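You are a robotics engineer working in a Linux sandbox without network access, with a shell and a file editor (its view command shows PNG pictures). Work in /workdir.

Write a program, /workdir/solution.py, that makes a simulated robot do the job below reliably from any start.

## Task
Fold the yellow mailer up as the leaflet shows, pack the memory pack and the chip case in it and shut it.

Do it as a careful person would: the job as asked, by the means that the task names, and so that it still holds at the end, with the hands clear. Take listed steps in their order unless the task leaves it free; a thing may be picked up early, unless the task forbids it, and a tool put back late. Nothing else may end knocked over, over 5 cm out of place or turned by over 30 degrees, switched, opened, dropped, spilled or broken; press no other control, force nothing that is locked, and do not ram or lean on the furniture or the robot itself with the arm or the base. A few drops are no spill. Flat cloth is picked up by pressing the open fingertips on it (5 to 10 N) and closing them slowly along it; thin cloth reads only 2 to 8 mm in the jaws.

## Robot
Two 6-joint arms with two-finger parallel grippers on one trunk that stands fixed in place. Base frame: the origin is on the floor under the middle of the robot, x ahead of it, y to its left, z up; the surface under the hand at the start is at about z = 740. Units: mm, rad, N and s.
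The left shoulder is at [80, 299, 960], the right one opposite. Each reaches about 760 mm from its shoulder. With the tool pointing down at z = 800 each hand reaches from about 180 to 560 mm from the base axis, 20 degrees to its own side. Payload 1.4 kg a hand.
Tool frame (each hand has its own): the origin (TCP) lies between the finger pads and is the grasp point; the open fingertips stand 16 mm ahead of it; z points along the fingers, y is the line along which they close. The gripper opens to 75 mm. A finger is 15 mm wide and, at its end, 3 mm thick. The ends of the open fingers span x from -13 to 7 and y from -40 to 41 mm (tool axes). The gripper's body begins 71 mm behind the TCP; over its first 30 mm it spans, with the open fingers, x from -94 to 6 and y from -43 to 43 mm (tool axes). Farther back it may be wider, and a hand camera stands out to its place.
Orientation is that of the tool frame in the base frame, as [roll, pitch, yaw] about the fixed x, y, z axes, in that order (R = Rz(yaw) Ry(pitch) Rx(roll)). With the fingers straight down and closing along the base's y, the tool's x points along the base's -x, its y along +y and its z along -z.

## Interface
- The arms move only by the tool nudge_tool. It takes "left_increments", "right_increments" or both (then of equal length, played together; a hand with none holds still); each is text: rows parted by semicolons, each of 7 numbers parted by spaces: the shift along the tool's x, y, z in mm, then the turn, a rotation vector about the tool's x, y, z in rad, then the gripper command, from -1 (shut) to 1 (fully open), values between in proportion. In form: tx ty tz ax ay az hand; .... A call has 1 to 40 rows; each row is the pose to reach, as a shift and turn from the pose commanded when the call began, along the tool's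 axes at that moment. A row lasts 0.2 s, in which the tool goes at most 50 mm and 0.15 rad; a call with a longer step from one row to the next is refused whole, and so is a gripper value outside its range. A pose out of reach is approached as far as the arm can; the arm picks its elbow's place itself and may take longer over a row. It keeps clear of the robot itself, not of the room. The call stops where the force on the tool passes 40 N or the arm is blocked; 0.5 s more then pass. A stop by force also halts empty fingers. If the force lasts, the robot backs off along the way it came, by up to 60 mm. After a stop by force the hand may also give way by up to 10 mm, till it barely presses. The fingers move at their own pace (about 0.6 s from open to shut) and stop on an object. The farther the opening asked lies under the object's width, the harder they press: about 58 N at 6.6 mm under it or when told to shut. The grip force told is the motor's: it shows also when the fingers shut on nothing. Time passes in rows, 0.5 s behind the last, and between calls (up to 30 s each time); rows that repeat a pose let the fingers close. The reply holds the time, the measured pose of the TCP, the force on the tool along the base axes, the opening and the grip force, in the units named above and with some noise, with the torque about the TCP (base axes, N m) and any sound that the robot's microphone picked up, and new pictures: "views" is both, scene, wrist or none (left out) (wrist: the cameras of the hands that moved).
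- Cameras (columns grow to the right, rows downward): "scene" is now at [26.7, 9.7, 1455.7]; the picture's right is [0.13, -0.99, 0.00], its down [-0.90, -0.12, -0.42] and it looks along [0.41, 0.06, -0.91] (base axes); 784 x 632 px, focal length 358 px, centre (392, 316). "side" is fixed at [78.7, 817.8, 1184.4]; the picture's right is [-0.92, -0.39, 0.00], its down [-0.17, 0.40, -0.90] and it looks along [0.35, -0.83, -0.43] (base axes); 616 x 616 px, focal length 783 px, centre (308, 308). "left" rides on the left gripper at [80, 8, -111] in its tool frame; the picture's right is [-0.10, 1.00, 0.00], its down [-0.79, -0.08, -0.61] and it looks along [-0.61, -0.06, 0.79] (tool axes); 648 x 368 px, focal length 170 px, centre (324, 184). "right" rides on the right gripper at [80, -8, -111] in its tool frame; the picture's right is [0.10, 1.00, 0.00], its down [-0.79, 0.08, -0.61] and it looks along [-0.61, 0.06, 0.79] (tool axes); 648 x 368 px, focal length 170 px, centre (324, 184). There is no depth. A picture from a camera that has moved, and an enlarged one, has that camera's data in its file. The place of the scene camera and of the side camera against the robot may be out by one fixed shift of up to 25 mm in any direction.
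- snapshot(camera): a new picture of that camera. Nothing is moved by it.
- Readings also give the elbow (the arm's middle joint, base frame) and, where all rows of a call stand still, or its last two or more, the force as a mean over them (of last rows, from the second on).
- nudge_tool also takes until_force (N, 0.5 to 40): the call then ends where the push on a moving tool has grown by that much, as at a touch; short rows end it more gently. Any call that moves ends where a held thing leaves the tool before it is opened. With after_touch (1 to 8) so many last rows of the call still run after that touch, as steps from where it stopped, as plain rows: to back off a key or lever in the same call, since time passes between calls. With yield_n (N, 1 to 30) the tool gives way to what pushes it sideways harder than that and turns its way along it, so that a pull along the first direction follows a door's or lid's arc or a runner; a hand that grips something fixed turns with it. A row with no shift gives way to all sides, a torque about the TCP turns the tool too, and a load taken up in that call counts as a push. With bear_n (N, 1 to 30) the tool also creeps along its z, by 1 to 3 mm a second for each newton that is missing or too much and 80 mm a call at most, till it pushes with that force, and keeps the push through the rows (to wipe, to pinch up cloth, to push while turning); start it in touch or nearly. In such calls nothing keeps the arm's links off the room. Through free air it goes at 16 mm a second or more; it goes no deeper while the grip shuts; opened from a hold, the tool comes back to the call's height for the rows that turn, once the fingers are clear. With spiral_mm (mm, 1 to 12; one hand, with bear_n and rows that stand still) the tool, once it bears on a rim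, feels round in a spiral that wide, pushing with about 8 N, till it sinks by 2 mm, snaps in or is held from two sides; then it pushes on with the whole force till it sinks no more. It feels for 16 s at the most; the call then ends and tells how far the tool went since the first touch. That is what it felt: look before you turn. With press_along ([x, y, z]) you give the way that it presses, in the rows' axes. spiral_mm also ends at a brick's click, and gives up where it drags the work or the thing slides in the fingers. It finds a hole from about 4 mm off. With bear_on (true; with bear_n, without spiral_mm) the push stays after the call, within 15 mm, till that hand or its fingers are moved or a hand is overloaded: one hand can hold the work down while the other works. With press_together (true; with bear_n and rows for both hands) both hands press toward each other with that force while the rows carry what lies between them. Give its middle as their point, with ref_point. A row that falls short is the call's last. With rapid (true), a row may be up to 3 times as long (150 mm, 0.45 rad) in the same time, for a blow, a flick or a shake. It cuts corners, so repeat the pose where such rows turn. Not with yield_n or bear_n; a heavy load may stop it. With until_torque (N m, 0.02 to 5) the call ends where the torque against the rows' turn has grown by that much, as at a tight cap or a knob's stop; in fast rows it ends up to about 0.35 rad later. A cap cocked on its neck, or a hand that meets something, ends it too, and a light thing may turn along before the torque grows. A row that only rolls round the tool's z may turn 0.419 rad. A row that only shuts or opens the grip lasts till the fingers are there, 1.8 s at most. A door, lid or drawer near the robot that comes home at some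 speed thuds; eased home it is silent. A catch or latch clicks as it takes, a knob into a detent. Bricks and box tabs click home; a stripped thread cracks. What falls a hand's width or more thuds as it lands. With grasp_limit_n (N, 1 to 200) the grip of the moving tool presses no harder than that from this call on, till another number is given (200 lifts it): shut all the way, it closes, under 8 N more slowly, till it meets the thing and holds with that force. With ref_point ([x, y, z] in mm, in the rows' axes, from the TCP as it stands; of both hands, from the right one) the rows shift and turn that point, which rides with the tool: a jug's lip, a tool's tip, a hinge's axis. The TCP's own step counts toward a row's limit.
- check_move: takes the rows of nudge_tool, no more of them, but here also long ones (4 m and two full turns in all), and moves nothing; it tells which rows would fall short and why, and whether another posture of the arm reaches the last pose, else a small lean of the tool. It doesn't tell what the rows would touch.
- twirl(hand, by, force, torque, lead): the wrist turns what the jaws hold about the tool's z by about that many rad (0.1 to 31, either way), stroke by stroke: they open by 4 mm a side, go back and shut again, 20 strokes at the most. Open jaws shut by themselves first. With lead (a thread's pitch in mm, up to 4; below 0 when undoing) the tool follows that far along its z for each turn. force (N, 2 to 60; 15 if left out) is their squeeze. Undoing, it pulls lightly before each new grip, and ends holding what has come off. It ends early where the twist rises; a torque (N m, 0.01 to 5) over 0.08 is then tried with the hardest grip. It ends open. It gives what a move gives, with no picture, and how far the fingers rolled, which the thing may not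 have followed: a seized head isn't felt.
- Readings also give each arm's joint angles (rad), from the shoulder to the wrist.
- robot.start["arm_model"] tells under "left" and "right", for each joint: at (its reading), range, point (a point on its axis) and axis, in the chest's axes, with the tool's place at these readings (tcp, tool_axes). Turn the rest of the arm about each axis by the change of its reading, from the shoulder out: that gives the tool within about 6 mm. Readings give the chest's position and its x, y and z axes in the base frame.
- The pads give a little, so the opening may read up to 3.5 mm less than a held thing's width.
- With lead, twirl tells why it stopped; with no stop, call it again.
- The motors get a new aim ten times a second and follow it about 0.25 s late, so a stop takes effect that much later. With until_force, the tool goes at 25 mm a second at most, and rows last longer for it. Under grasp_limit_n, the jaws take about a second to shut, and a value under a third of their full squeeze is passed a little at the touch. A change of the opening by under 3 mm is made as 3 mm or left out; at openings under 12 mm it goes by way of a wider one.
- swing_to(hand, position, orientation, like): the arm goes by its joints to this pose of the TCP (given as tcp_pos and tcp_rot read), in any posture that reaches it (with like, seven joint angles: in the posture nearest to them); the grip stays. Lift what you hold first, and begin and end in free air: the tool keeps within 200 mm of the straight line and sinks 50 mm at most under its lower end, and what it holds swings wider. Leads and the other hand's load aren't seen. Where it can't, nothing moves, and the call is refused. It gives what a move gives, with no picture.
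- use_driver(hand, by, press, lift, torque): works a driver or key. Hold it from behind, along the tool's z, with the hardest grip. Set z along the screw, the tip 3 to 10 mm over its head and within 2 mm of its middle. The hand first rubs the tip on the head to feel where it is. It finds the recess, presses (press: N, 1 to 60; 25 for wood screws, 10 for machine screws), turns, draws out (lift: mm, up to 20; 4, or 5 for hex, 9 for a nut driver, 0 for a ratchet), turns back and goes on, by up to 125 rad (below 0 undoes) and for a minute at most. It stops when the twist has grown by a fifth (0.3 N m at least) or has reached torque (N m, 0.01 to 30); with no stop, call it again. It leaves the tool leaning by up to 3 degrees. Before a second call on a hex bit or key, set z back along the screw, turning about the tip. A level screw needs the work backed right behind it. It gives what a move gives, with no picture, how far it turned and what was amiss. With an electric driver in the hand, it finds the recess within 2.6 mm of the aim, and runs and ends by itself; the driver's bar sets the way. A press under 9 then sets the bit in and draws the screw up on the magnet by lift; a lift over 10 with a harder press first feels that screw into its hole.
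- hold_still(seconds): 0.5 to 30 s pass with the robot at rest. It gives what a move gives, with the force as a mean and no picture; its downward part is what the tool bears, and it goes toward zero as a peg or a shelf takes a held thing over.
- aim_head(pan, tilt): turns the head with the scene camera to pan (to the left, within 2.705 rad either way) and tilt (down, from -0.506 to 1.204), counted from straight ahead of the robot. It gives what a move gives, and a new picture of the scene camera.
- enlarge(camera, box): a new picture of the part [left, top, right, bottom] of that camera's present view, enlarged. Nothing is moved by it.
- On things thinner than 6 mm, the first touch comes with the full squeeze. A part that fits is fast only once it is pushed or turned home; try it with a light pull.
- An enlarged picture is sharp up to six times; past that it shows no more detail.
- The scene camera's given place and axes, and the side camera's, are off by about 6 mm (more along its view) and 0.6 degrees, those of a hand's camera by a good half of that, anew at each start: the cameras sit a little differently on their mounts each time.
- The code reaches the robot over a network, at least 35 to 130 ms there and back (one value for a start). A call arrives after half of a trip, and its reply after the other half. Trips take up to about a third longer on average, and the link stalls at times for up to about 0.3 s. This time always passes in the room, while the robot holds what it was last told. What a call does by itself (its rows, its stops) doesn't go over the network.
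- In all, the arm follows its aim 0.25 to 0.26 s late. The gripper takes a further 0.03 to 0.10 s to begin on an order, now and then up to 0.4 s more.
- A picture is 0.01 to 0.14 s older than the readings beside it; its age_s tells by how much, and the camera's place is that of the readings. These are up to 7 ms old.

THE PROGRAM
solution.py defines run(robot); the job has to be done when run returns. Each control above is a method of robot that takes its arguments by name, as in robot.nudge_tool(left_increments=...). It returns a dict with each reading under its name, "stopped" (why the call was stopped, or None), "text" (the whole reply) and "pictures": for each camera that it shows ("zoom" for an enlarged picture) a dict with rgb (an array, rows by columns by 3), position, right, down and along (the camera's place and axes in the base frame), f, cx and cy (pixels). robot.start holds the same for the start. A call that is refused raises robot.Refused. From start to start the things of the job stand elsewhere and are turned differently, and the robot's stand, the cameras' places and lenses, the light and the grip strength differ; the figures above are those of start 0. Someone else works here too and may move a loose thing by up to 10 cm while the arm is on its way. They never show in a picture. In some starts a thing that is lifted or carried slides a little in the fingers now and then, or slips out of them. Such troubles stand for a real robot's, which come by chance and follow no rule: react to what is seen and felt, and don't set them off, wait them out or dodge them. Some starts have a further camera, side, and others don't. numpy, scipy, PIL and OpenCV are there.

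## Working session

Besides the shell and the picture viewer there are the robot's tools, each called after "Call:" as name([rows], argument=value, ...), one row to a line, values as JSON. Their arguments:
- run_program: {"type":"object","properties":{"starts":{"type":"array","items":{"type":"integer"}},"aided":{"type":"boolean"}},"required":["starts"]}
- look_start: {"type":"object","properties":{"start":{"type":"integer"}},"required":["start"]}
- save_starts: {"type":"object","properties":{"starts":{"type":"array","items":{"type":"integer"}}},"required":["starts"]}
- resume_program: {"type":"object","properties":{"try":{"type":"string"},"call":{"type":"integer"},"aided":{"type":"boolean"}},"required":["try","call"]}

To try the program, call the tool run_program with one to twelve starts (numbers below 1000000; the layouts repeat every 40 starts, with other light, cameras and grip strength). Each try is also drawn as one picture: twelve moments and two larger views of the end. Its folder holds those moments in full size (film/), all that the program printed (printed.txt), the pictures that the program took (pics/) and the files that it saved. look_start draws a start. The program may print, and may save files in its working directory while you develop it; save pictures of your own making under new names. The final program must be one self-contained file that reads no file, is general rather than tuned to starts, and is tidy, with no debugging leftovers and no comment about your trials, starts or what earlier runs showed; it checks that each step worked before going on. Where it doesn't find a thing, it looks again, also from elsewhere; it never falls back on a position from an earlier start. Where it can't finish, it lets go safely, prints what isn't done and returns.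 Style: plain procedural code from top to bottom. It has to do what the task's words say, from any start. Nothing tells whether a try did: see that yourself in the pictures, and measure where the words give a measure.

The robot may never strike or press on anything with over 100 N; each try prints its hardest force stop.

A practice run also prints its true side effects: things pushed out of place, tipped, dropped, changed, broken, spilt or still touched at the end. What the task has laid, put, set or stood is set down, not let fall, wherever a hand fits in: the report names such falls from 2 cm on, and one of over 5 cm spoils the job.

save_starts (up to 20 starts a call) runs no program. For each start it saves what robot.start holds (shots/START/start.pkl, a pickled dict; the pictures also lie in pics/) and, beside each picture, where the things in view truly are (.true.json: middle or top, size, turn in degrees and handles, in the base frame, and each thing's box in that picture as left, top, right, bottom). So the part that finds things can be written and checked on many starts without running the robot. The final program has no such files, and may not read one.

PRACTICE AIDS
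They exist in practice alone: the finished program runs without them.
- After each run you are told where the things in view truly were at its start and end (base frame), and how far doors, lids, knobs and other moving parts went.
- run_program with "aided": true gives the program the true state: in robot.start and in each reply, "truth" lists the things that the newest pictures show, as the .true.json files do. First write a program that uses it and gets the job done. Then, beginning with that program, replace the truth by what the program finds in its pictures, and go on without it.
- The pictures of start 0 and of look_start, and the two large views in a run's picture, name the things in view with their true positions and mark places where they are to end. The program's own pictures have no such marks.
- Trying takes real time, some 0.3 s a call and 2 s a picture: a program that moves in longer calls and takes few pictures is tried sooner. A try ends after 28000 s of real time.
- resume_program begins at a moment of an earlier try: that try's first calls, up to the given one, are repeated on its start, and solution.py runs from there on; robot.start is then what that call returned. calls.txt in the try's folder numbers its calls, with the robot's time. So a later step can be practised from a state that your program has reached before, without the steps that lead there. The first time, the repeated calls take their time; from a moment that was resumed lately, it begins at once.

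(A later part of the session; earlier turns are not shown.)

```bash
cd /workdir; cat dev/util.py; cat dev/c_model.py
```

```text
# dev-only helpers: exec'd after the library parts
import pickle,os,sys,time
np.set_printoptions(precision=1,suppress=True,linewidth=200)
def hold(p,z,x):
    z=unit(z);x=unit(np.asarray(x,float)-z*(z@np.asarray(x,float)));return pose(p,np.c_[x,np.cross(z,x),z])
def lean(deg,az):
    "finger direction when the hand leans deg toward azimuth az (box frame: 0 = +u, 90 = back)"
    a,b=np.radians([deg,az]);return -np.array([np.sin(a)*np.cos(b),np.sin(a)*np.sin(b),np.cos(a)])
def azi(az): return np.array([np.cos(np.radians(az)),np.sin(np.radians(az)),0])
class Spy:
    def __init__(s,r,n=0): s.r=r;s.n=n;s.start=r.start;s.Refused=r.Refused;s.last=None;s.truth={}
    def __getattr__(s,k):
        f=getattr(s.r,k)
        def g(**kw):
            o=f(**kw);s.n+=1;s.last=o
            for t in o.get('truth',[]): s.truth[t['name'].replace('yellow mailer','').strip()]=t
            if k=='nudge_tool':
                s.move=o
                ex=[l for l in o['text'].split('\n') if not l.startswith(('clock','left_','right_','left joints','right joints','chest','head'))]
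                if ex: print('   call',s.n,ex)
            return o
        return g
def save(name):
    R=world['robot'];w={k:v for k,v in world.items() if k!='robot'}
    pickle.dump((arms,w,R.n,{k:v for k,v in R.start.items()}),open(f'ck_{name}.pkl','wb'));print('checkpoint',name,'call',R.n)
def load(robot,path):
    a,w,n,st=pickle.load(open('/workdir/runs/'+path,'rb'));arms.update(a);world.update(w);world['robot']=Spy(robot,n);world['robot'].start=st
    for a in arms.values(): a['push']=np.r_[a.get('push',NO_PUSH),0,0,0][:6]
    return world['robot']
def report(*hs):
    for h in hs:
        a=arms[h];B=inverse(world['box']);m=world['robot'].move
        print('   ',h,'goal',(B@tip_at(a,a['goal']))[:3,3],'is',(B@tip(h))[:3,3],'F',B[:3,:3]@m[h+'_contact_force'],'f',B[:3,:3]@felt(h),'gap',a['gap'],'clr %d'%clearance(arms['left']['q'],arms['right']['q']))
def truth(cam='side',zoom=True,show=None,size=170):
    R=world['robot'];R.truth={}
    if zoom:
        p=R.start['pictures'][cam] if cam=='side' else world['scene']
        c=world['box'][:3,3]+[20,0,50];zoom_on(cam,p,inverse(reported_camera(p)),c+size*np.array([[1,0,0],[-1,0,0],[0,1,0],[0,-1,0],[0,0,.6]]),0)
    else: R.snapshot(camera=cam)
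    sh=lambda n:''.join(w[0] for w in n.split()) if n!='lid' else n
    t=R.truth.get('')
    print('  T%d'%R.n,(t['centre'],t['yaw'],t['tilt']) if t else '',' '.join('%s=%g'%(sh(n),t['now']) for n,t in sorted(R.truth.items()) if 'now' in t and abs(t['now'])>.4))
def mirror(T): return np.diag([-1.,1,1,1])@T@np.diag([1.,-1,1,1])
def hand_pts(hand,gapmm):
    "spheres in the fingertip frame"
    s=1 if hand=='left' else -1;S=[]
    for sg in(1,-1):
        for z,x0,th in[(-1.5,-4,3),(-8,-10,3.5),(-16,-19,4.5),(-26,-28,5.5),(-36,-37,8),(-46,-47,12),(-56,-58,15),(-66,-88,18),(-75,-88,19)]:
            for x in np.linspace(x0,5.5-th/2,max(2,int((5-x0)/8)+1)): S.append((x,sg*(gapmm/2+th/2),z,th/2))
    for x in np.linspace(-78,-4,5):
        for y in(-33,-11,11,33): S.append((x,y,-97,12))
    S+=[(-44,0,-125,30),(-44,0,-150,30),(-85,0,-125,14),(88,8*s,-137,18)]+[(x,5*s,-145,7) for x in(0,20,40,60)]
    return np.array(S,float)
def spheres(hand,q,gapmm=None):
    a=arms[hand];T=np.eye(4);P=[];A=[]
    for ax,pt,an in zip(a['axes'],a['points'],q-a['at']):
        P.append(carry(T,pt));A.append(T[:3,:3]@ax);T=T@about(pt,ax,an)
    T=T@a['tcp']@TIP
    h=hand_pts(hand,(a['grip']+1)*37.5 if gapmm is None else gapmm);S=[(*p,r) for p,r in zip(carry(T,h[:,:3]),h[:,3])]
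    W=P[4]-A[4]*((P[4]-P[3])@A[4]);o=unit(P[4]-W)
    S+=[(*(W+o*55),33),(*(W+o*68),28),(*W,32),(*(W+T[:3,2]*30),30),(*P[3],38),(*((P[3]+W)/2),33)]
    S+=[(*(P[3]+(P[2]-P[3])*t+[0,0,35*t]),36) for t in np.linspace(.15,1,7)]
    return np.array(S)
def clearance(ql,qr,gl=None,gr=None):
    a=spheres('left',ql,gl);b=spheres('right',qr,gr)
    return (np.linalg.norm(a[:,None,:3]-b[None,:,:3],axis=2)-a[:,None,3]-b[None,:,3]).min()
def base_clear(h,q):
    s=spheres(h,q);d=np.maximum(np.c_[s[:,0]-BASE[0],s[:,2]-BASE[1],BASE[2]-s[:,2]],0);return (np.linalg.norm(d,axis=1)-s[:,3]).min()
BASE=(153,837,795)
def closeup(p,size=25,cam='side'):
    R=world['robot'];R.truth={};pic=R.start['pictures'][cam] if cam=='side' else world['scene']
    if cam+' cam' not in world:
        C=reported_camera(pic);T=fit_blank(snapshot(cam),inverse(C)@world['box'],(25,18,12,8,4,3,2));world[cam+' cam']=C if T is None else world['box']@inverse(T)
    z=zoom_on(cam,pic,inverse(world[cam+' cam']),carry(world['box'],np.array(p)+size*np.vstack([np.eye(3),-np.eye(3)])),0)
    sh=lambda n:''.join(w[0] for w in n.split()) if n!='lid' else n
    print('  Z%d'%R.n,' '.join('%s=%g'%(sh(n),t['now']) for n,t in sorted(R.truth.items()) if 'now' in t and abs(t['now'])>.2))
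    return z
def fb(*f,at=(0,0,0)): R=world['box'][:3,:3];return np.r_[R@np.array(f,float),R@np.cross(at,f)]
def felt(h):
    a=arms[h];T,J=joint_chain(a,a['q']+a['offsets']);r=T[:3,:3]@TIP[:3,3];Jt=J[:3]+np.cross(J[3:].T,r).T
    e=(a['command']-a['q']-SAG-0.7*(FRICTION+FRICTION_AT_REACH*np.sin(a['q'][1]))*a['slack'])/FRICTION
    return np.linalg.lstsq(Jt.T/(STIFFNESS*FRICTION)[:,None],e,rcond=None)[0]
def truebox():
    sys.path.insert(0,'/workdir/dev');import vis0
    R=world['robot'];R.truth={};R.snapshot(camera='scene');R.snapshot(camera='side') if 'side' in R.start['pictures'] else 0
    B=vis0.truepose(list(R.truth.values()));print('  box',B[:3,3],'%.1f'%np.degrees(yaw_of(B)),'moved',(inverse(world['box'])@B)[:2,3],'%.1f'%np.degrees(yaw_of(inverse(world['box'])@B)));return B
def H(p,ln=0,az=0,cam=-90): return world['box']@hold(p,lean(ln,az),azi(cam))
def relax(*hs):
    for h in hs:
        a=arms[h];a['goal']=a['q'];a['slack']=np.zeros(6)
def up(d=40,*hs,**kw):
    move(**{h:[pose([0,0,d])@tip_at(arms[h],arms[h]['goal'])] for h in hs},**kw)
def drag(goal,N=12,speed=50,ln=10,az=45,uu=125,g=SHUT,cam=-90):
    B=world['box']
    P=dict(left=np.array([-uu,0,1.4]),right=np.array([uu,0,1.4]))
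    T={h:H(P[h],ln,-180+az if h=='left' else -az,-180-cam if h=='left' else cam) for h in HANDS}
    move(grips=dict(left=g,right=g),**{h:[pose([0,0,40])@T[h],pose([0,0,10])@T[h]] for h in HANDS})
    move(30,**{h:[T[h],(T[h],fb(0,0,-N))] for h in HANDS})
    way={h:[] for h in HANDS}
    for t in (.1,1):
        for h in HANDS:
            p=carry(blend(B,goal,t),P[h]);d=unit(p-carry(blend(B,goal,t-.01),P[h]))
            way[h].append((pose(p,T[h][:3,:3]),np.r_[.6*N*d+[0,0,-N],0,0,0]))
    move(speed,**way)
    relax(*HANDS);up(40,*HANDS)
    world['box']=truebox()
def pin(h,T,N=18,z=40):
    move(**{h:[pose([0,0,z])@T,pose([0,0,8])@T]});move(30,**{h:[T,(T,fb(0,0,-N))]})
def ang(name):
    R=world['robot'];return R.truth[name]['now'] if name in R.truth else None
def VZ(a): a=np.radians(a);return np.array([0,-np.cos(a),np.sin(a)])
def Z(p=(0,0,50),s=150): return closeup(list(p),s)
def G(mm): return mm/37.5-1
def finger(p,ln,az,cam,g,low=True):
    "pose that puts the lower (or upper) finger's pad end at p"
    T=H(p,ln,az,cam);s=np.sign(T[2,1])*(1 if low else -1);return T@pose([0,s*g/2,0])
def insist(*hs,n=3,within=1.5):
    for _ in range(n):
        off=[h for h in hs if np.linalg.norm(gap(tip_at(arms[h],arms[h]['goal']),tip(h))[:3])>within]
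        if not off: return
        for h in off: a=arms[h];a['trim']=a['trim']+(a['goal']-a['q'])
        play({h:[(arms[h]['goal'],arms[h]['push'])] for h in off})
def untrim(*hs):
    for h in hs: arms[h]['trim']=np.zeros(6)
def truebox():
    "floor pose from the truth of the parts in view (any folding)"
    R=world['robot'];R.truth={};R.snapshot(camera='scene')
    if 'side' in R.start['pictures']: R.snapshot(camera='side')
    P={'front wall':(0,-51.5),'back wall':(0,51.5),'left outer wall':(-90.8,0),'right outer wall':(90.8,0)}
    a=[(*P[n],) for n in P if n in R.truth]+[(0,0)];b=[R.truth[n]['pivot'][:2] for n in P if n in R.truth]+[R.truth['']['centre'][:2]]
    y=np.radians(R.truth['']['yaw'])
    f=least_squares(lambda x:np.r_[(carry(flat_pose(*x),np.c_[a,np.zeros(len(a))])[:,:2]-b).ravel(),(x[2]-y)*60],[*b[-1],y])
    B=flat_pose(*f.x);print('  box',B[:3,3],'%.1f'%np.degrees(yaw_of(B)),'tilt',R.truth['']['tilt'],'moved',(inverse(world['box'])@B)[:2,3],'%.1f'%np.degrees(yaw_of(inverse(world['box'])@B)),'res %.1f'%np.abs(f.fun).max());return B
TN={'front':'front wall','back':'back wall','lid':'lid','tuck':'tuck flap'}
for _h in HANDS: TN.update({_h+' front ear':_h+' front ear',_h+' back ear':_h+' back ear',_h+' wing':_h+' lid wing',_h+' outer':_h+' outer wall',_h+' top':_h+' wall top',_h+' inner':_h+' inner wall'})
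def boxclear(T,g,folds,hand='right',n=3):
    "smallest distances of the hand (fingertip pose T, world) to the panels"
    h=hand_pts(hand,g);P=carry(inverse(world['box'])@T,h[:,:3]);out=[]
    for name,M in panel_poses(folds).items():
        p=carry(inverse(M),P);poly=np.array(PANELS[name][3],np.float32)
        d=np.array([max(0,-cv2.pointPolygonTest(poly,(float(a),float(b)),True)) for a,b in p[:,:2]])
        D=np.hypot(d,p[:,2])-h[:,3]-1.4;i=D.argmin();out.append((D[i],name,-h[i,2]))
    D=P[:,2]+1.4-h[:,3];out.append((D.min(),'table',-h[D.argmin(),2]))
    return ' '.join('%s:%d@%d'%(''.join(w[0] for w in nm.split()) if ' ' in nm else nm,d,z) for d,nm,z in sorted(out)[:n])

# ---------------------------------------------------------------- the mailer
# Mailer frame: origin in the middle of the floor, u to the right, v toward the lid, z up.

def both_halves(half):
    return half + [(-u, v) for u, v in half[::-1]]


def mailer_panels():
    """Each panel's parent, a point of its crease, the way it leads off from there and its flat outline."""
    panels = {
        "floor": (None, None, None, both_halves([(90.8, -51.5), (90.8, 51.5)])),
        "front": ("floor", (0, -51.5), (0, -1), both_halves([(0, -101), (7, -103.5), (10, -110.3), (87.5, -110.3), (87.5, -51.5)])),
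        "back": ("floor", (0, 51.5), (0, 1), both_halves([(87.5, 51.5), (87.5, 110.6)])),
        "lid": ("back", (0, 110.6), (0, 1), both_halves([(79.2, 110.6), (79.2, 210.4)])),
        "tuck": ("lid", (0, 210.4), (0, 1), both_halves([(74.7, 210.4), (74.7, 240.6), (72.6, 250.2), (63.9, 259.3), (53.7, 262.2)]))}
    ear = [(87.5, 54.5), (130.3, 54.5), (134.4, 58.6), (134.4, 92.3), (109.5, 106.6), (87.5, 108.3)]
    flaps = {
        "front ear": ("front", 87.5, [(u, -v) for u, v in ear[::-1]]),
        "back ear": ("back", 87.5, ear),
        "wing": ("lid", 79.2, [(79.2, 112.8), (87.9, 114.1), (97.1, 118.1), (107.5, 126.2), (118, 138), (129, 154.5),
                               (129, 185.4), (79.2, 202.9)]),
        "outer": ("floor", 90.8, [(90.8, -52.9), (149.8, -52.9), (149.8, 52.9), (90.8, 52.9)]),
        "top": ("outer", 149.8, [(149.8, -49), (156.5, -49), (156.5, 49), (149.8, 49)]),
        "inner": ("top", 156.5, [(156.5, -49), (212.9, -45.8), (212.9, -10), (216.5, -9), (216.5, 9), (212.9, 10),
                                 (212.9, 45.8), (156.5, 49)])}
    for hand, side in zip(HANDS, (-1, 1)):
        for name, (parent, u, outline) in flaps.items():
            panels[hand + " " + name] = (parent if parent in panels else hand + " " + parent, (side * u, 0), (side, 0),
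                                         [(side * u, v) for u, v in outline[::side]])
    return panels


PANELS = mailer_panels()


def panel_poses(folds):
    """What carries each panel from the flat blank to its place at these folds (degrees), in the mailer frame."""
    poses = {}
    for name, (parent, point, way, _) in PANELS.items():
        poses[name] = np.eye(4) if parent is None else poses[parent] @ about(
            np.array([*point, 0.0]), [way[1], -way[0], 0], np.radians(folds.get(name, 0)))
    return poses
```

```bash
cd /workdir; cat dev/s2.py; cat dev/s3.py; cat dev/x2.py; cat dev/build.sh
```

```text
OTHER=dict(left='right',right='left');SIDE=dict(left=-1,right=1)
def at(hand,p,ln=0,az=0,cam=-90,push=(0,0,0),pad=0,arm=(0,0,0)):
    "pose and push, given as for the right hand and mirrored for the left; pad: offset along tool y of the point that is placed"
    T=hold(p,lean(ln,az),azi(cam))@pose([0,-pad,0]);f=np.array(push,float);arm=np.array(arm,float)
    if hand=='left': T=mirror(T);f=f*[-1,1,1];arm=arm*[-1,1,1]
    T=world['box']@T;f=world['box'][:3,:3]@f
    return T,np.r_[f,np.cross(T[:3,1]*pad*SIDE[hand]+world['box'][:3,:3]@arm,f)]
def off(hand,step,*d): return pose(world['box'][:3,:3]@(np.array(d,float)*[SIDE[hand],1,1]))@step[0]
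def go(hand,way,speed=120,g=None): return move(speed,{} if g is None else {hand:g},**{hand:way})
def pin_flap(hand,N=18,z=70):
    P=at(hand,[140,-12,1.4],28,0,-90,(0,0,-N))
    go(hand,[off(hand,P,0,0,z),off(hand,P,0,0,8)],g=SHUT);go(hand,[P[0],P],30)
def ZS(p=(0,0,50),s=150):
    R=world['robot'];R.truth={};pic=world['scene'];zoom_on('scene',pic,inverse(reported_camera(pic)),carry(world['box'],np.array(p)+s*np.vstack([np.eye(3),-np.eye(3)])),0)
    sh=lambda n:''.join(w[0] for w in n.split()) if n!='lid' else n
    print('  S%d'%R.n,' '.join('%s=%g'%(sh(n),t['now']) for n,t in sorted(R.truth.items()) if 'now' in t and abs(t['now'])>.2))
def front_ear(h):
    def E(e,f=0,o=6):
        p,d=ear_point(True,e,34,18,o,80);az=np.interp(e,[0,60,120,160],[-28,-12,0,0]);return at(h,p,46,az,az*.5,f*d)
    go(h,[off(h,E(0,o=16),20,0,70),off(h,E(0,o=16),0,0,15)],g=SHUT)
    go(h,[off(h,E(0,o=16),0,0,5)]+[E(e,1.1) for e in(0,15,30,45,60,75,90,105,120,135,150,160)],60);report(h);Z()
    robot_wait(3)
    go(h,[E(e) for e in(140,120,100,85)]+[off(h,E(85),50,0,20)],80);Z()
def back_ear(h):
    def B(e,f=0,o=6):
        p,d=ear_point(False,e,34,22,o,78);return at(h,p,55,np.interp(e,[30,100],[0,-20]),-95,f*d)
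    def C(e,f=0,o=6):
        p,d=ear_point(False,e,34,22,o,78);return at(h,p,np.interp(e,[110,160],[46,38]),np.interp(e,[110,160],[-32,-50]),-18,f*d)
    go(h,[off(h,B(0,o=20),45,-60,20),off(h,B(0,o=20),45,0,10),B(0,o=20)])
    for es in((0,15,30,45),(60,75,90,105)):
        go(h,[B(e,1.1) for e in es],60);report(h);Z()
    go(h,[B(80),B(50),off(h,B(50),45,-10,10),off(h,C(45,o=12),45,-10,10),C(45,o=12)]);Z()
    for es in((60,75,90),(105,120,135),(150,160)):
        go(h,[C(e,1) for e in es],60);report(h);Z()
    robot_wait(3)
    go(h,[C(e) for e in(140,120,100,85)]+[off(h,C(85),50,0,20)],80);Z()
def UZ(a): a=np.radians(a);return np.array([np.cos(a),0,np.sin(a)])
def both(way,speed=120,g=None): return move(speed,{} if g is None else dict(left=g,right=g),**{h:way(h) for h in HANDS})
def nudge_walls(h):
    B=lambda w,f=0:at(h,np.array([76,51.5,0])+32*VZ(180-w)+6*VZ(270-w),58,8,-90,f*VZ(90-w))
    go(h,[off(h,B(48),60,-50,25),off(h,B(48),55,0,10),B(48)],g=SHUT);go(h,[B(60),B(75,.7),B(90,1.2),B(95,1.5)],60);report(h);Z()
    go(h,[B(75),off(h,B(70),60,0,10),off(h,B(70),70,-90,70)]);Z()
    F=lambda w,f=0:at(h,np.array([55,-51.5,0])+48*VZ(w)+4.5*VZ(w-90),20,-10,0,f*VZ(w+90))
    go(h,[off(h,F(48),0,0,45),F(48)]);go(h,[F(60),F(75,.4),F(90,.9),F(95,1.2)],60);report(h);Z()
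    go(h,[F(70),off(h,F(70),0,0,45),off(h,F(70),130,20,45)]);Z()
OUT=np.array([90.8,0,0])
def lift_flaps(N=6):
    g=50
    A=lambda h,a,N,Ft:at(h,OUT+125*UZ(a)+[0,0,-1.4],8+a/5,0,-90,-N*UZ(a+4*min(a/15,1))+Ft*UZ(a+90),-g/2)
    S=lambda h,f=0:at(h,[225,0,-1.4],8,0,-90,(0,0,-f),-g/2)
    both(lambda h:[off(h,S(h),0,0,50),off(h,S(h),0,0,10)],g=G(g))
    both(lambda h:[S(h),S(h,3)],30);report(*HANDS)
    both(lambda h:[A(h,0,N,-3)],30);report(*HANDS);Z()
    both(lambda h:[A(h,0,N,0),A(h,5,N,.4),A(h,10,N,.8),A(h,15,N,1.2),A(h,25,N-.5,1.5),A(h,38,N-1.5,1.5)],70);report(*HANDS);Z()
    both(lambda h:[A(h,28,3,.5),A(h,18,1,0),A(h,15,0,0),off(h,A(h,15,0,0),20,0,0)],70);Z()
def raise_flaps():
    P=lambda h,a,f=0:at(h,OUT+108*UZ(a)+5*UZ(a-90)+[0,-8,0],np.interp(a,[10,90],[52,38]),np.interp(a,[10,90],[-5,-28]),-100,f*UZ(a+90))
    both(lambda h:[off(h,P(h,8),45,0,25),off(h,P(h,8),35,0,3)],g=SHUT)
    for s in((8,20,35),(50,65,80,90)):
        both(lambda h:[P(h,a,1.3*(a>15)) for a in s],60);report(*HANDS);Z()
TOP=np.array([87.5,0,59])
def RA(h,a,f=0): return at(h,OUT+108*UZ(a)+5*UZ(a-90)+[0,-8,0],np.interp(a,[10,90],[52,38]),np.interp(a,[10,90],[-5,-28]),-100,f*UZ(a+90))
def RO(h,b,f=0,g=60):
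    return at(h,TOP+np.interp(b,[170,240],[42,38])*UZ(b)+np.interp(b,[90,130,240,270],[8,5,4,4.8])*UZ(b-90)+[0,-6,0],np.interp(b,[90,170],[38,24]),np.interp(b,[90,170,200],[-28,-65,-88]),np.interp(b,[90,200],[-100,-90]),f*UZ(b+90),g/2)+(G(g),)
def pin_floor(h,N=16):
    P=at(h,[25,-15,1.4],28,-40,-60,(0,0,-N))
    go(h,[off(h,P,40,0,130),off(h,P,10,0,60),off(h,P,0,0,10)],g=SHUT);go(h,[P[0],P],30);report(h)
def follow(h,way,speed=60,gain=.7,show=None):
    "go through the stances one by one, making up for what the load holds the hand back"
    a=arms[h]
    for step in way:
        go(h,[step],speed);a['trim']=np.clip(a['trim']+gain*(a['goal']-a['q']),-TRIM,TRIM)
        if show: report(h);Z(*show)
TRIM=np.array([.04,.04,.04,.12,.12,.05])
def roll(h):
    C=[70*SIDE[h],0,40]
    go(h,[off(h,RA(h,6),45,0,30),off(h,RA(h,6),35,0,6)],g=SHUT)
    go(h,[RA(h,a,1.5*(a>15)) for a in(8,20,35,50,65,80)],60);report(h);Z();save('j0')
    follow(h,[RO(h,b,f,g) for b,f,g in((100,2,0),(120,3,12),(140,3,34),(160,3,56),(180,3,60),(200,3,54),(220,3,46),(238,3,34),(255,2,22))],show=(C,90))
    untrim(h);save('j')
def seat(h):
    C=[70*SIDE[h],0,40]
    S=lambda f:at(h,[87.4,-6,20],22,-90,-90,(0,0,-f))
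    go(h,[S(0)],50);r=grip(20,**{h:SHUT});print(r['text']);report(h);Z(C,80)
    for f in(5,10,15,20,25): go(h,[S(f)],30);report(h);Z(C,80)
    relax(h);go(h,[tip(h)],g=G(35));Z(C,80)
    up(70,h);Z()
def lift_walls(h,N=10):
    o=OTHER[h];g=60;U=np.array([24,0,0])
    L=lambda *f:at(o,[-6,94,1.4],28,45,-30,f)
    pad=lambda p,f=(0,0,0):at(h,p,5,-90,0,f,g/2)
    A=lambda a,N,Ft:pad(U+BACK+161.8*VZ(a)+[0,0,-1.4],N*(-VZ(a+4*min(a/15,1))+[-.04,0,0])+Ft*VZ(a+90))
    T=pad([24,-117,-1.4]);L0=L(0,0,0)
    move(grips={o:SHUT,h:G(g)},**{o:[off(o,L0,0,0,40),off(o,L0,0,0,8)],h:[off(h,T,0,0,40),off(h,T,0,0,8)]})
    move(30,**{o:[L0,L(0,0,-16)],h:[T,pad([24,-117,-1.4],(0,0,-3))]})
    move(30,**{h:[A(0,N,-3)],o:[L(0,-4,-16)]})
    go(h,[A(0,N,0),A(5,N,.8),A(10,N,1.6),A(15,N,2.2),A(25,N,2.2),A(35,N-1,2),A(45,N-2,1.8)],70);Z()
    move(70,**{h:[A(35,5,1),A(25,2,0),A(22,0,0),off(h,A(22,0,0),0,-15,0)],o:[L(0,0,-16)]});Z()
    P=lambda a,w,s=38,f=(0,0,0),arm=(0,0,0):at(h,np.array([45,0,0])+BACK+103*VZ(a)+s*VZ(w),90-w,-90,0,f,0,arm)
    go(h,[off(h,P(16,38),0,-25,35),off(h,P(16,38),0,-25,-5),P(16,38)],g=OPEN)
    grip(**{h:SHUT})
    if arms[h]['gap']<.5: raise Trouble('missed')
    lever=lambda a,w:P(a,w,f=2.1*VZ(a+90))
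    go(h,[lever(30,40),lever(45,46),lever(60,54),lever(76,68),lever(92,84)],60);Z();robot_wait(2)
    go(h,[lever(76,72),lever(62,64),P(52,60)],60)
    go(o,[L0,off(o,L0,15,0,25),off(o,L0,110,10,110)])
    bend=lambda a,w:P(a,w,f=(0,0,-2.9),arm=-103*VZ(a)-38*VZ(w))
    go(h,[bend(40,62),bend(28,66),bend(16,74),bend(8,80),bend(1,90)],60);Z()
    go(o,[pose([330,-300*SIDE[o],900],np.diag([-1.,1,-1]))])
    B=world['box'];goal=flat_pose(380,0,-np.pi/2);way=[]
    for t in np.linspace(.25,1,4): world['box']=blend(B,goal,t);way.append(P(1,90))
    go(h,way+[P(0,90,f=(0,0,-1)),P(0,75),P(0,58,f=(0,0,-1))],80);world['box']=truebox()
    pin_flap(o)
    grip(**{h:G(40)});go(h,[P(0,58,80),off(h,P(0,58,80),120,0,30)]);Z()
def overfold_back(h,a0=42):
    W=lambda a,u,r,d,ln=45,az=0,f=0:at(h,np.array([u,51.5,0])+r*VZ(180-a)+d*VZ(270-a),ln,az,-90,f*VZ(90-a))
    go(h,[off(h,W(a0,165,108,26,58,-10),20,-70,50),W(a0,165,108,26,58,-10)],g=SHUT)
    go(h,[W(a0,58,108,22,58,-10)],80)
    go(h,[W(58,56,108,14,56,-5,.7),W(70,54,108,10,52,0,1),W(85,50,110,7,48,10,1.3),W(100,40,110,7,az=12,f=1.5),W(115,40,105,7,az=12,f=1.7),W(130,40,100,6,az=12,f=2)],60);report(h);Z()
    for f in(4,5.5): go(h,[W(148,40,100,4,az=12,f=f)],40);robot_wait(2);report(h);Z()
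    robot_wait(2);Z()
    go(h,[W(a,40,105,7,az=12) for a in(130,115,100)]+[W(84,50,112,10,az=0),W(84,160,112,10,az=-5)],60);Z()
    go(h,[at(h,[170,-60,130],20,0,-20)])
def overfold_front(h):
    F=lambda w,f=0:at(h,np.array([22,-51.5,0])+48*VZ(w)+4.5*VZ(w-90),20,-10,0,f*VZ(w+90))
    go(h,[off(h,F(35),0,0,60),F(35)],g=SHUT)
    go(h,[F(55),F(75,1),F(90,2),F(105,3),F(120,3.5),F(135,4),F(146,10.5)],60);report(h);Z();robot_wait(4);Z()
    go(h,[F(135,2)]+[F(w) for w in(120,100,80,70)],60);up(60,h);Z()
def roll(h):
    C=[70*SIDE[h],0,40]
    go(h,[off(h,RA(h,6),45,0,30),off(h,RA(h,6),35,0,6)],g=SHUT)
    go(h,[RA(h,a,1.5*(a>15)) for a in(8,20,35,50,65,80)],60);report(h);Z();save('j0')
def RO(h,b,rho,f=0,g=60,drag=0):
    return at(h,TOP+rho*UZ(b)+np.interp(b,[90,130,240,270],[8,5,4,4.8])*UZ(b-90)+[0,-6,0],np.interp(b,[90,170],[38,24]),np.interp(b,[90,170,200],[-28,-65,-88]),np.interp(b,[90,200],[-100,-90]),f*UZ(b+90)+[0,0,-drag],g/2)+(G(g),)
def run(robot):
    robot=load(robot,'062_start3/ck_j0.pkl');h='left';C=[-70,0,40]
    follow(h,[RO(h,*x) for x in((100,42,2,0),(120,42,3,12),(140,40,3,30),(160,34,4,48),(180,28,5,50),(200,28,5,48,1),(220,32,5,44,2),(238,38,4,34,3),(255,45,3,22,4),(265,48,2,14,4))],show=(C,80));untrim(h);save('j')
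    S=lambda f:at(h,[87.4,-6,12],22,-90,-90,(0,0,-f))
    go(h,[S(0)],50);r=grip(15,**{h:SHUT});print(r['text']);report(h);Z(C,80);save('k')
    grip(**{h:G(35)});Z(C,80);up(70,h);Z()
#!/bin/bash
# build.sh scripts... : library parts + dev helpers + scripts -> solution.py
cd /workdir; cat dev/[a-h]_*.py dev/util.py "$@" > solution.py; python3 -m py_compile solution.py
```

```bash
cd /workdir; cat dev/b_cal.py; cat dev/x1.py; cat dev/s1.py | head -80
```

```text
# ---------------------------------------------------------------- pictures

OUTLINE = [  # free edges of the flat blank's right half, card on the left of each run
    [(10, -110.3), (87.5, -110.3)],
    [(87.5, -108.3), (109.5, -106.6), (134.4, -92.3), (134.4, -58.6), (130.3, -54.5)],
    [(134, -52.9), (149.8, -52.9)], [(149.8, -49), (212.9, -45.8), (212.9, -10.5)],
    [(212.9, 10.5), (212.9, 45.8), (149.8, 49)], [(149.8, 52.9), (134, 52.9)],
    [(130.3, 54.5), (134.4, 58.6), (134.4, 92.3), (109.5, 106.6), (87.5, 108.3)],
    [(80, 112.8), (87.9, 114.1), (97.1, 118.1), (107.5, 126.2), (118, 138), (129, 154.5), (129, 185.4), (80, 202.9)],
    [(74.7, 210.4), (74.7, 240.6), (72.6, 250.2), (63.9, 259.3), (53.7, 262.2), (0, 262.2)],
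    [(81.6, -10.8), (81.6, 10.8), (86.2, 10.8), (86.2, -10.8), (81.6, -10.8)]]


def reported_camera(picture):
    axes = np.c_[picture["right"], picture["down"], picture["along"]]
    return pose(picture["position"], Rotation.from_matrix(axes).as_matrix())


def project(picture, to_camera, points):
    p = carry(to_camera, points)
    return p[..., :2] / np.maximum(p[..., 2:], 1) * picture["f"] + [picture["cx"] - 0.5, picture["cy"] - 0.5]


def sample(image, pixels, outside=np.nan):
    return map_coordinates(image, [pixels[..., 1], pixels[..., 0]], order=1, cval=outside)


def yellowness(rgb):
    rgb = rgb.astype(np.float32)
    return np.minimum(rgb[..., 0], 1.2 * rgb[..., 1]) - rgb[..., 2]


def outline_points():
    points, tangents = [], []
    for run_ in OUTLINE:
        for a, b in zip(np.array(run_), np.array(run_[1:])):
            count = max(1, int(np.linalg.norm(b - a) / 4))
            for side in (1, -1):
                for t in (np.arange(count) + 0.5) / count:
                    points.append([*((a + t * (b - a)) * [side, 1]), CARD / 2])
                    tangents.append([*(unit(b - a) * [1, side]), 0])
    return np.array(points), np.array(tangents)


def search_blank(picture, camera):
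    """The flat blank's rough pose: its shape is tried at every place and turn on the table."""
    step, half = 5.0, 60
    xs, ys = np.arange(-150, 1000, step), np.arange(-650, 650, step)
    grid = np.stack(np.broadcast_arrays(xs[:, None], ys, TABLE_Z + CARD), -1)
    rgb = picture["rgb"]
    level = yellowness(rgb) / (rgb.max(2) + 20.0)
    score = np.clip((level - 0.3) * 8, -1, 1) * (rgb.max(2) > 70)
    table = sample(score, project(picture, inverse(camera), grid), 0).astype(np.float32)
    edge = np.vstack(OUTLINE[:-1])
    edge = np.vstack([edge, edge[::-1] * [-1, 1]])
    best = (-np.inf, None)
    for yaw in np.radians(np.arange(0, 360, 4)):
        shape = np.zeros((2 * half + 1, 2 * half + 1), np.uint8)
        corners = edge @ spin([0, 0, yaw])[:2, :2].T / step + half
        cv2.fillPoly(shape, [np.round(corners[:, ::-1]).astype(np.int32)], 1)
        kernel = 2.0 * shape - cv2.dilate(shape, np.ones((9, 9), np.uint8))
        _, value, _, (j, i) = cv2.minMaxLoc(cv2.matchTemplate(table, kernel.astype(np.float32), cv2.TM_CCORR))
        best = max(best, (value, flat_pose(xs[i + half], ys[j + half], yaw)), key=lambda item: item[0])
    return best[1]


def fit_blank(picture, to_camera, reaches):
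    """Refine the flat blank's pose in the camera's frame on its outline; None if it does not fit."""
    points, tangents = outline_points()
    yellow = cv2.GaussianBlur(yellowness(picture["rgb"]), (0, 0), 0.7)
    light = picture["rgb"].max(2).astype(np.float32)
    for reach in reaches:
        pixels = project(picture, to_camera, points)
        along = project(picture, to_camera, points + 0.1 * tangents) - pixels
        normals = along[:, ::-1] * [-1, 1] / (np.linalg.norm(along, axis=1)[:, None] + 1e-9)
        offsets = np.arange(-reach - 1, reach + 1.01, 0.5)
        profile = sample(yellow, pixels[:, None] + offsets[:, None] * normals[:, None])
        good = np.isfinite(profile).all(1)
        drop, offsets = np.nan_to_num(profile[:, :-4] - profile[:, 4:]), offsets[2:-2]
        best = np.argmax(drop * (1 - 0.5 * (offsets / reach) ** 2), 1)
        peak = drop[np.arange(len(drop)), best]
        weight = np.clip(drop - 0.6 * peak[:, None], 0, None) * (np.abs(offsets - offsets[best, None]) < 2.1)
        found = pixels + normals * ((weight * offsets).sum(1) / (weight.sum(1) + 1e-9))[:, None]
        good &= (peak > 20) & (sample(light, found + 6 * normals, 0) > 60)
        if good.sum() < 80:
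            return None

        def misfit(x):
            moved = project(picture, to_camera @ twist(x), points[good])
            return np.r_[((moved - found[good]) * normals[good]).sum(1), x[3:] * 3 * reach]

        fit = least_squares(misfit, np.zeros(6), loss="cauchy", f_scale=reach / 6, x_scale=[1] * 3 + [0.01] * 3)
        to_camera = to_camera @ twist(fit.x)
    return to_camera if np.mean(np.abs(fit.fun) < 0.5) > 0.7 else None


def zoom_on(camera_name, picture, to_camera, points, margin):
    """An enlarged picture of these points."""
    pixels = project(picture, to_camera, points)
    size = np.array(picture["rgb"].shape[1::-1])
    low, high = pixels.min(0) - margin, pixels.max(0) + margin
    half = size / 2 * np.clip(np.max((high - low) / size), 1 / 6, 1)
    middle = np.clip((low + high) / 2, half, size - half)
    box = [int(x) for x in np.r_[middle - half, middle + half]]
    return world["robot"].enlarge(camera=camera_name, box=box)["pictures"]["zoom"]


def snapshot(camera_name):
    return world["robot"].snapshot(camera=camera_name)["pictures"][camera_name]


# ---------------------------------------------------------------- calibration

def fit_arm(arm):
    """Fit the arm's joint offsets, its base and its camera's mount to what it has seen and touched."""
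    spread = np.r_[[0.06] * 6, [20] * 3, [0.01] * 3, [4] * 3, [0.007] * 3]

    def model(y):
        x = y * spread
        return dict(offsets=x[:6], base=twist(x[6:12]), mount=arm["bracket"] @ twist(x[12:]))

    def misfit(y):
        trial = {**arm, **model(y)}
        seen = [gap(T, tip_at(trial, q) @ trial["mount"]) * [1, 1, 1, 200, 200, 200] for q, T in arm["sightings"]]
        felt = [2 * (tip_at(trial, q)[2, 3] - height) for q, height in arm["touches"]]
        return np.concatenate(seen + [felt, 0.6 * y])

    fit = least_squares(misfit, np.zeros(18), loss="soft_l1", f_scale=1.5)
    arm.update(model(fit.x))
    return fit.fun[:6 * len(arm["sightings"])].reshape(-1, 6)


def sight_blank(hand):
    """Measure the hand's true pose against the flat blank and add it to the arm's calibration."""
    arm = arms[hand]
    picture = snapshot(hand)
    camera = tip(hand) @ arm["mount"]
    to_camera = None
    if arm["sightings"]:
        to_camera = fit_blank(picture, inverse(camera) @ world["box"], (14, 10, 6, 4, 3, 2))
    if to_camera is None:
        to_camera = fit_blank(picture, inverse(camera) @ search_blank(picture, camera), (25, 18, 12, 8, 4, 3, 2))
    if to_camera is None:
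        return False
    arm["sightings"].append((arm["q"], world["box"] @ inverse(to_camera)))
    arm["misfit"] = fit_arm(arm)
    return True
def run(robot):
    robot=Spy(robot);set_up_arms(robot)
    D=np.diag([-1.,1,-1])
    swing(left=pose([300,420,930],D),right=pose([300,-420,930],D))
    r=robot.aim_head(pan=0,tilt=1.1);p=r['pictures']['scene'];world['scene']=p;C=reported_camera(p)
    M=search_blank(p,C)
    z=zoom_on('scene',p,inverse(C)@M,outline_points()[0],15)
    T=fit_blank(z,inverse(C)@M,(25,18,12,8,4,3,2));M=C@T
    sys.path.insert(0,'/workdir/dev');import vis0
    world['box']=B=vis0.truepose(list(robot.truth.values()));print(B[:3,3],np.degrees(yaw_of(B)))
    world['scene camera']=B@inverse(T)
    P=[([120,-20,130],0,0,-90),([130,20,90],25,0,-30),([120,-40,70],35,-70,-90),([100,60,110],20,-45,0),([150,-60,70],40,0,-90),([110,120,100],30,-60,-120),([150,0,60],40,-70,0),([100,0,120],15,0,-140),([100,0,70],45,-30,-30)]
    for i,(p,ln,az,cam) in enumerate(P):
        T=hold(p,lean(ln,az),azi(cam))
        swing(right=B@T,left=B@mirror(T),grips=dict(left=SHUT,right=SHUT))
        robot.hold_still(seconds=.5);take_readings(robot.last)
        for h in HANDS:
            pre=tip(h);ok=sight_blank(h)
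            if ok: d=gap(arms[h]['sightings'][-1][1]@inverse(arms[h]['mount']),pre);print(i,h,'predict err',d[:3],np.degrees(d[3:]))
            else: print(i,h,'FAILED')
    for h in HANDS: print(np.sqrt((arms[h]['misfit']**2).mean(0)),np.degrees(arms[h]['offsets']),arms[h]['mount'][:3,3])
    for p,ln,az,cam in (([120,0],0,0,-90),([100,-20],30,-70,-90),([110,20],30,0,-30)):
        H=lambda z:hold([*p,z],lean(ln,az),azi(cam))
        swing(right=B@H(50),left=B@mirror(H(50)))
        move(right=[B@H(8)],left=[B@mirror(H(8))]);move(30,right=[B@H(-6)],left=[B@mirror(H(-6))]);report(*HANDS)
        for h in HANDS:
            T=tip(h);low=abs(T[2,0])*4+abs(T[2,1])*2.5;print(low);arms[h]['touches'].append((arms[h]['q'],TABLE_Z+CARD+low))
        move(right=[B@H(50)],left=[B@mirror(H(50))])
    for h in HANDS: fit_arm(arms[h]);print(arms[h]['mount'][:3,3],[tip_at(arms[h],q)[2,3]-z for q,z in arms[h]['touches']])
    T=hold([120,-20,100],lean(15,0),azi(-90))
    swing(right=B@T,left=B@mirror(T))
    save('cal')
    L=lambda p:B@hold(p,lean(30,180),azi(-90))
    move(left=[L([0,10,40]),L([0,10,5])]);move(30,left=[L([0,10,-20])]);report('left')
    save('pin')
    R=lambda v,z,ln=10:B@hold([35,v,z],lean(ln,-20),azi(0))
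    move(right=[R(-120,60),R(-120,8)]);report('right')
    move(30,right=[R(-120,-5)]);report('right')
    def arc(a,r=45,off=5): a=np.radians(a);return R(-51.5-r*np.cos(a)-off*np.sin(a),r*np.sin(a)-off*np.cos(a))
    move(60,right=[R(-95,-5),R(-95,5),arc(30,42,0)]);report('right');truth()
    move(60,right=[arc(45,40,0),arc(60)]);report('right');truth()
BACK=np.array([0,51.5,0]);FRONT=np.array([0,-51.5,0])
def shift(T,*d): return pose(world['box'][:3,:3]@np.array(d,float))@T
def lift_front(N=10):
    u=np.array([24,0,0]);g=60;at=np.array([0,-g/2,-3])
    L=H([6,94,1.4],28,135,-150)
    pad=lambda p:H(p,5,-90,0)@pose([0,-g/2,0])
    A=lambda a,N,Ft:(pad(u+BACK+161.8*VZ(a)+[0,0,-1.4]),fb(*(N*(-VZ(a+4*min(a/15,1))+[-.04,0,0])+Ft*VZ(a+90)),at=at))
    T=pad([24,-117,-1.4])
    move(left=[shift(L,0,0,40),shift(L,0,0,8)],right=[shift(T,0,0,40),shift(T,0,0,8)],grips=dict(left=SHUT,right=G(g)))
    move(30,left=[L,(L,fb(0,0,-16))],right=[T,(T,fb(0,0,-3,at=at))])
    move(30,right=[A(0,N,-3)],left=[(L,fb(0,-4,-16))]);report(*HANDS)
    move(70,right=[A(0,N,0),A(5,N,.8),A(10,N,1.6),A(15,N,2.2),A(25,N,2.2),A(35,N-1,2),A(45,N-2,1.8)]);report(*HANDS);Z()
    move(70,right=[A(35,5,1),A(25,2,0),A(22,0,0),shift(A(22,0,0)[0],0,-15,0)],left=[(L,fb(0,0,-16))]);Z()
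    P=lambda a,w,s=38:H(np.array([45,0,0])+BACK+103*VZ(a)+s*VZ(w),90-w,-90,0)
    move(right=[shift(P(16,38),0,-25,35),shift(P(16,38),0,-25,-5),P(16,38)],grips=dict(right=OPEN));Z()
    grip(right=SHUT);report('right');Z()
    if arms['right']['gap']<.5: raise Trouble('missed')
    lever=lambda a,w:(P(a,w),fb(*2.1*VZ(a+90)))
    move(60,right=[lever(30,40),lever(45,46),lever(60,54),lever(76,68),lever(92,84)]);report('right');Z();robot_wait(2)
    move(60,right=[lever(76,72),lever(62,64),P(52,60)]);Z()
    move(left=[L,shift(L,-15,0,25),shift(L,-110,10,110)]);Z()
    bend=lambda a,w:(P(a,w),fb(0,0,-2.9,at=-103*VZ(a)-38*VZ(w)))
    move(60,right=[bend(40,62),bend(28,66),bend(16,74),bend(8,80),bend(1,90)]);report('right');Z()
    move(left=[pose([330,300,900],np.diag([-1.,1,-1]))])
    B=world['box'];goal=flat_pose(380,0,-np.pi/2);way=[]
    for t in np.linspace(.25,1,4): world['box']=blend(B,goal,t);way.append(P(1,90))
    move(80,right=way+[(P(0,90),fb(0,0,-1))]);report('right');Z()
    move(80,right=[P(0,75),(P(0,58),fb(0,0,-1))]);world['box']=truebox()
    L=H([-50,13,1.4],28,180,-120);move(left=[shift(L,-60,0,80),shift(L,0,0,40),shift(L,0,0,8)]);move(30,left=[L,(L,fb(0,0,-15))])
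    grip(right=G(40));move(right=[P(0,58,80),shift(P(0,58,80),120,0,30)]);Z()
def robot_wait(s): take_readings(world['robot'].hold_still(seconds=s))
def overfold_front():
    F=lambda w,s=50,f=0:(H(np.array([55,-51.5,0])+s*VZ(w)+4.5*VZ(w-90),20,-10,0),fb(*(f*VZ(w+90))))
    move(right=[shift(F(35)[0],0,0,45)],grips=dict(right=SHUT));move(right=[F(35)])
    move(60,right=[F(55),F(75,f=1),F(90,f=2),F(105,f=3),F(120,f=3.5),F(135,f=3.5)]);report('right');Z();insist('right');report('right');Z()
    robot_wait(4);untrim('right')
    move(60,right=[F(x) for x in(120,100,80,65)]);up(60,'right');Z()
def unpin(h,d=100): relax(h);up(d,h)
def W(a,u,r,d,ln=45,az=0,f=0):
    return H(np.array([u,51.5,0])+r*VZ(180-a)+d*VZ(270-a),ln,az,-90),fb(*(f*VZ(90-a)))
def overfold_back(a0=45):
    move(right=[shift(W(a0,165,108,26,58,-10)[0],20,-70,50),W(a0,165,108,26,58,-10)],grips=dict(right=SHUT))
    L=H([-138,-18,1.4],28,180,-90);unpin('left',70);pin('left',L,16,70)
    move(80,right=[W(a0,58,108,22,58,-10)]);Z()
    move(60,right=[W(58,56,108,14,56,-5,f=.7),W(70,54,108,10,52,0,f=1)]);report('right');Z()
    move(60,right=[W(85,50,112,7,48,10,f=1.3),W(100,40,120,7,az=12,f=1.5),W(115,40,120,7,az=12,f=1.5),W(128,40,120,7,az=12,f=1.5),W(138,40,120,7,az=12,f=1.5)]);report('right');Z()
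    robot_wait(4);Z()
    move(60,right=[W(a,40,120,7,az=12) for a in(125,110,95)]+[W(78,50,112,10,az=0),W(78,160,112,10,az=-5)]);Z()
    move(right=[H([170,-60,130],20,0,-20)])
def ear_point(front,e,rho,s,off,w=80):
    "right side; point off mm behind the ear at fold e"
    sg=-1 if front else 1;up_=VZ(w)*[1,-sg,1];n=VZ(w+90)*[1,-sg,1];e=np.radians(e);U=np.array([1.,0,0])
    return np.array([87.5,sg*51.5,0])+s*up_+rho*(np.cos(e)*U+np.sin(e)*n)-off*(np.cos(e)*n-np.sin(e)*U),np.cos(e)*n-np.sin(e)*U
def EF(e,f=0,off=6):
    p,d=ear_point(True,e,34,18,off,76);az=np.interp(e,[0,60,120,160],[-28,-12,0,0])
    return H(p,46,az,az*.5),fb(*(f*d))
def EB(e,f=0,off=6):
    p,d=ear_point(False,e,34,22,off,74)
    return H(p,55,np.interp(e,[30,100],[0,-20]),-95),fb(*(f*d))
def EC(e,f=0,off=6):
    p,d=ear_point(False,e,34,22,off,74)
    return H(p,np.interp(e,[110,160],[46,38]),np.interp(e,[110,160],[-32,-50]),-18),fb(*(f*d))
def front_ear():
    move(right=[shift(EF(0,off=20)[0],20,0,70),EF(0,off=20)],grips=dict(right=SHUT))
    for es in((0,15,30,45),(60,75,90),(105,120,135),(150,160)):
        move(60,right=[EF(e,1.1) for e in es]);report('right');Z([80,-30,30],70)
    robot_wait(4)
    move(60,right=[EF(e) for e in(140,120,100,85)]);move(right=[shift(EF(85)[0],50,0,20)]);Z([80,-30,30],70)
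def back_ear():
    move(right=[shift(EB(0,off=20)[0],45,-60,20),shift(EB(0,off=20)[0],45,0,10),EB(0,off=20)])
    for es in((0,15,30,45),(60,75,90,105)):
        move(60,right=[EB(e,1.1) for e in es]);report('right');Z([80,30,30],70)
    move(right=[EB(80),EB(50),shift(EB(50)[0],45,-10,10),shift(EC(45,off=12)[0],45,-10,10),EC(45,off=12)]);Z([80,30,30],70)
    for es in((60,75,90),(105,120,135),(150,160)):
        move(60,right=[EC(e,1) for e in es]);report('right');Z([80,30,30],70)
    robot_wait(4)
    move(60,right=[EC(e) for e in(140,120,100,85)]);move(right=[shift(EC(85)[0],50,0,20)]);Z([80,30,30],70)
def pin2(): unpin('left',75);pin('left',H([-50,5,1.4],28,-155,180),15,75)
```

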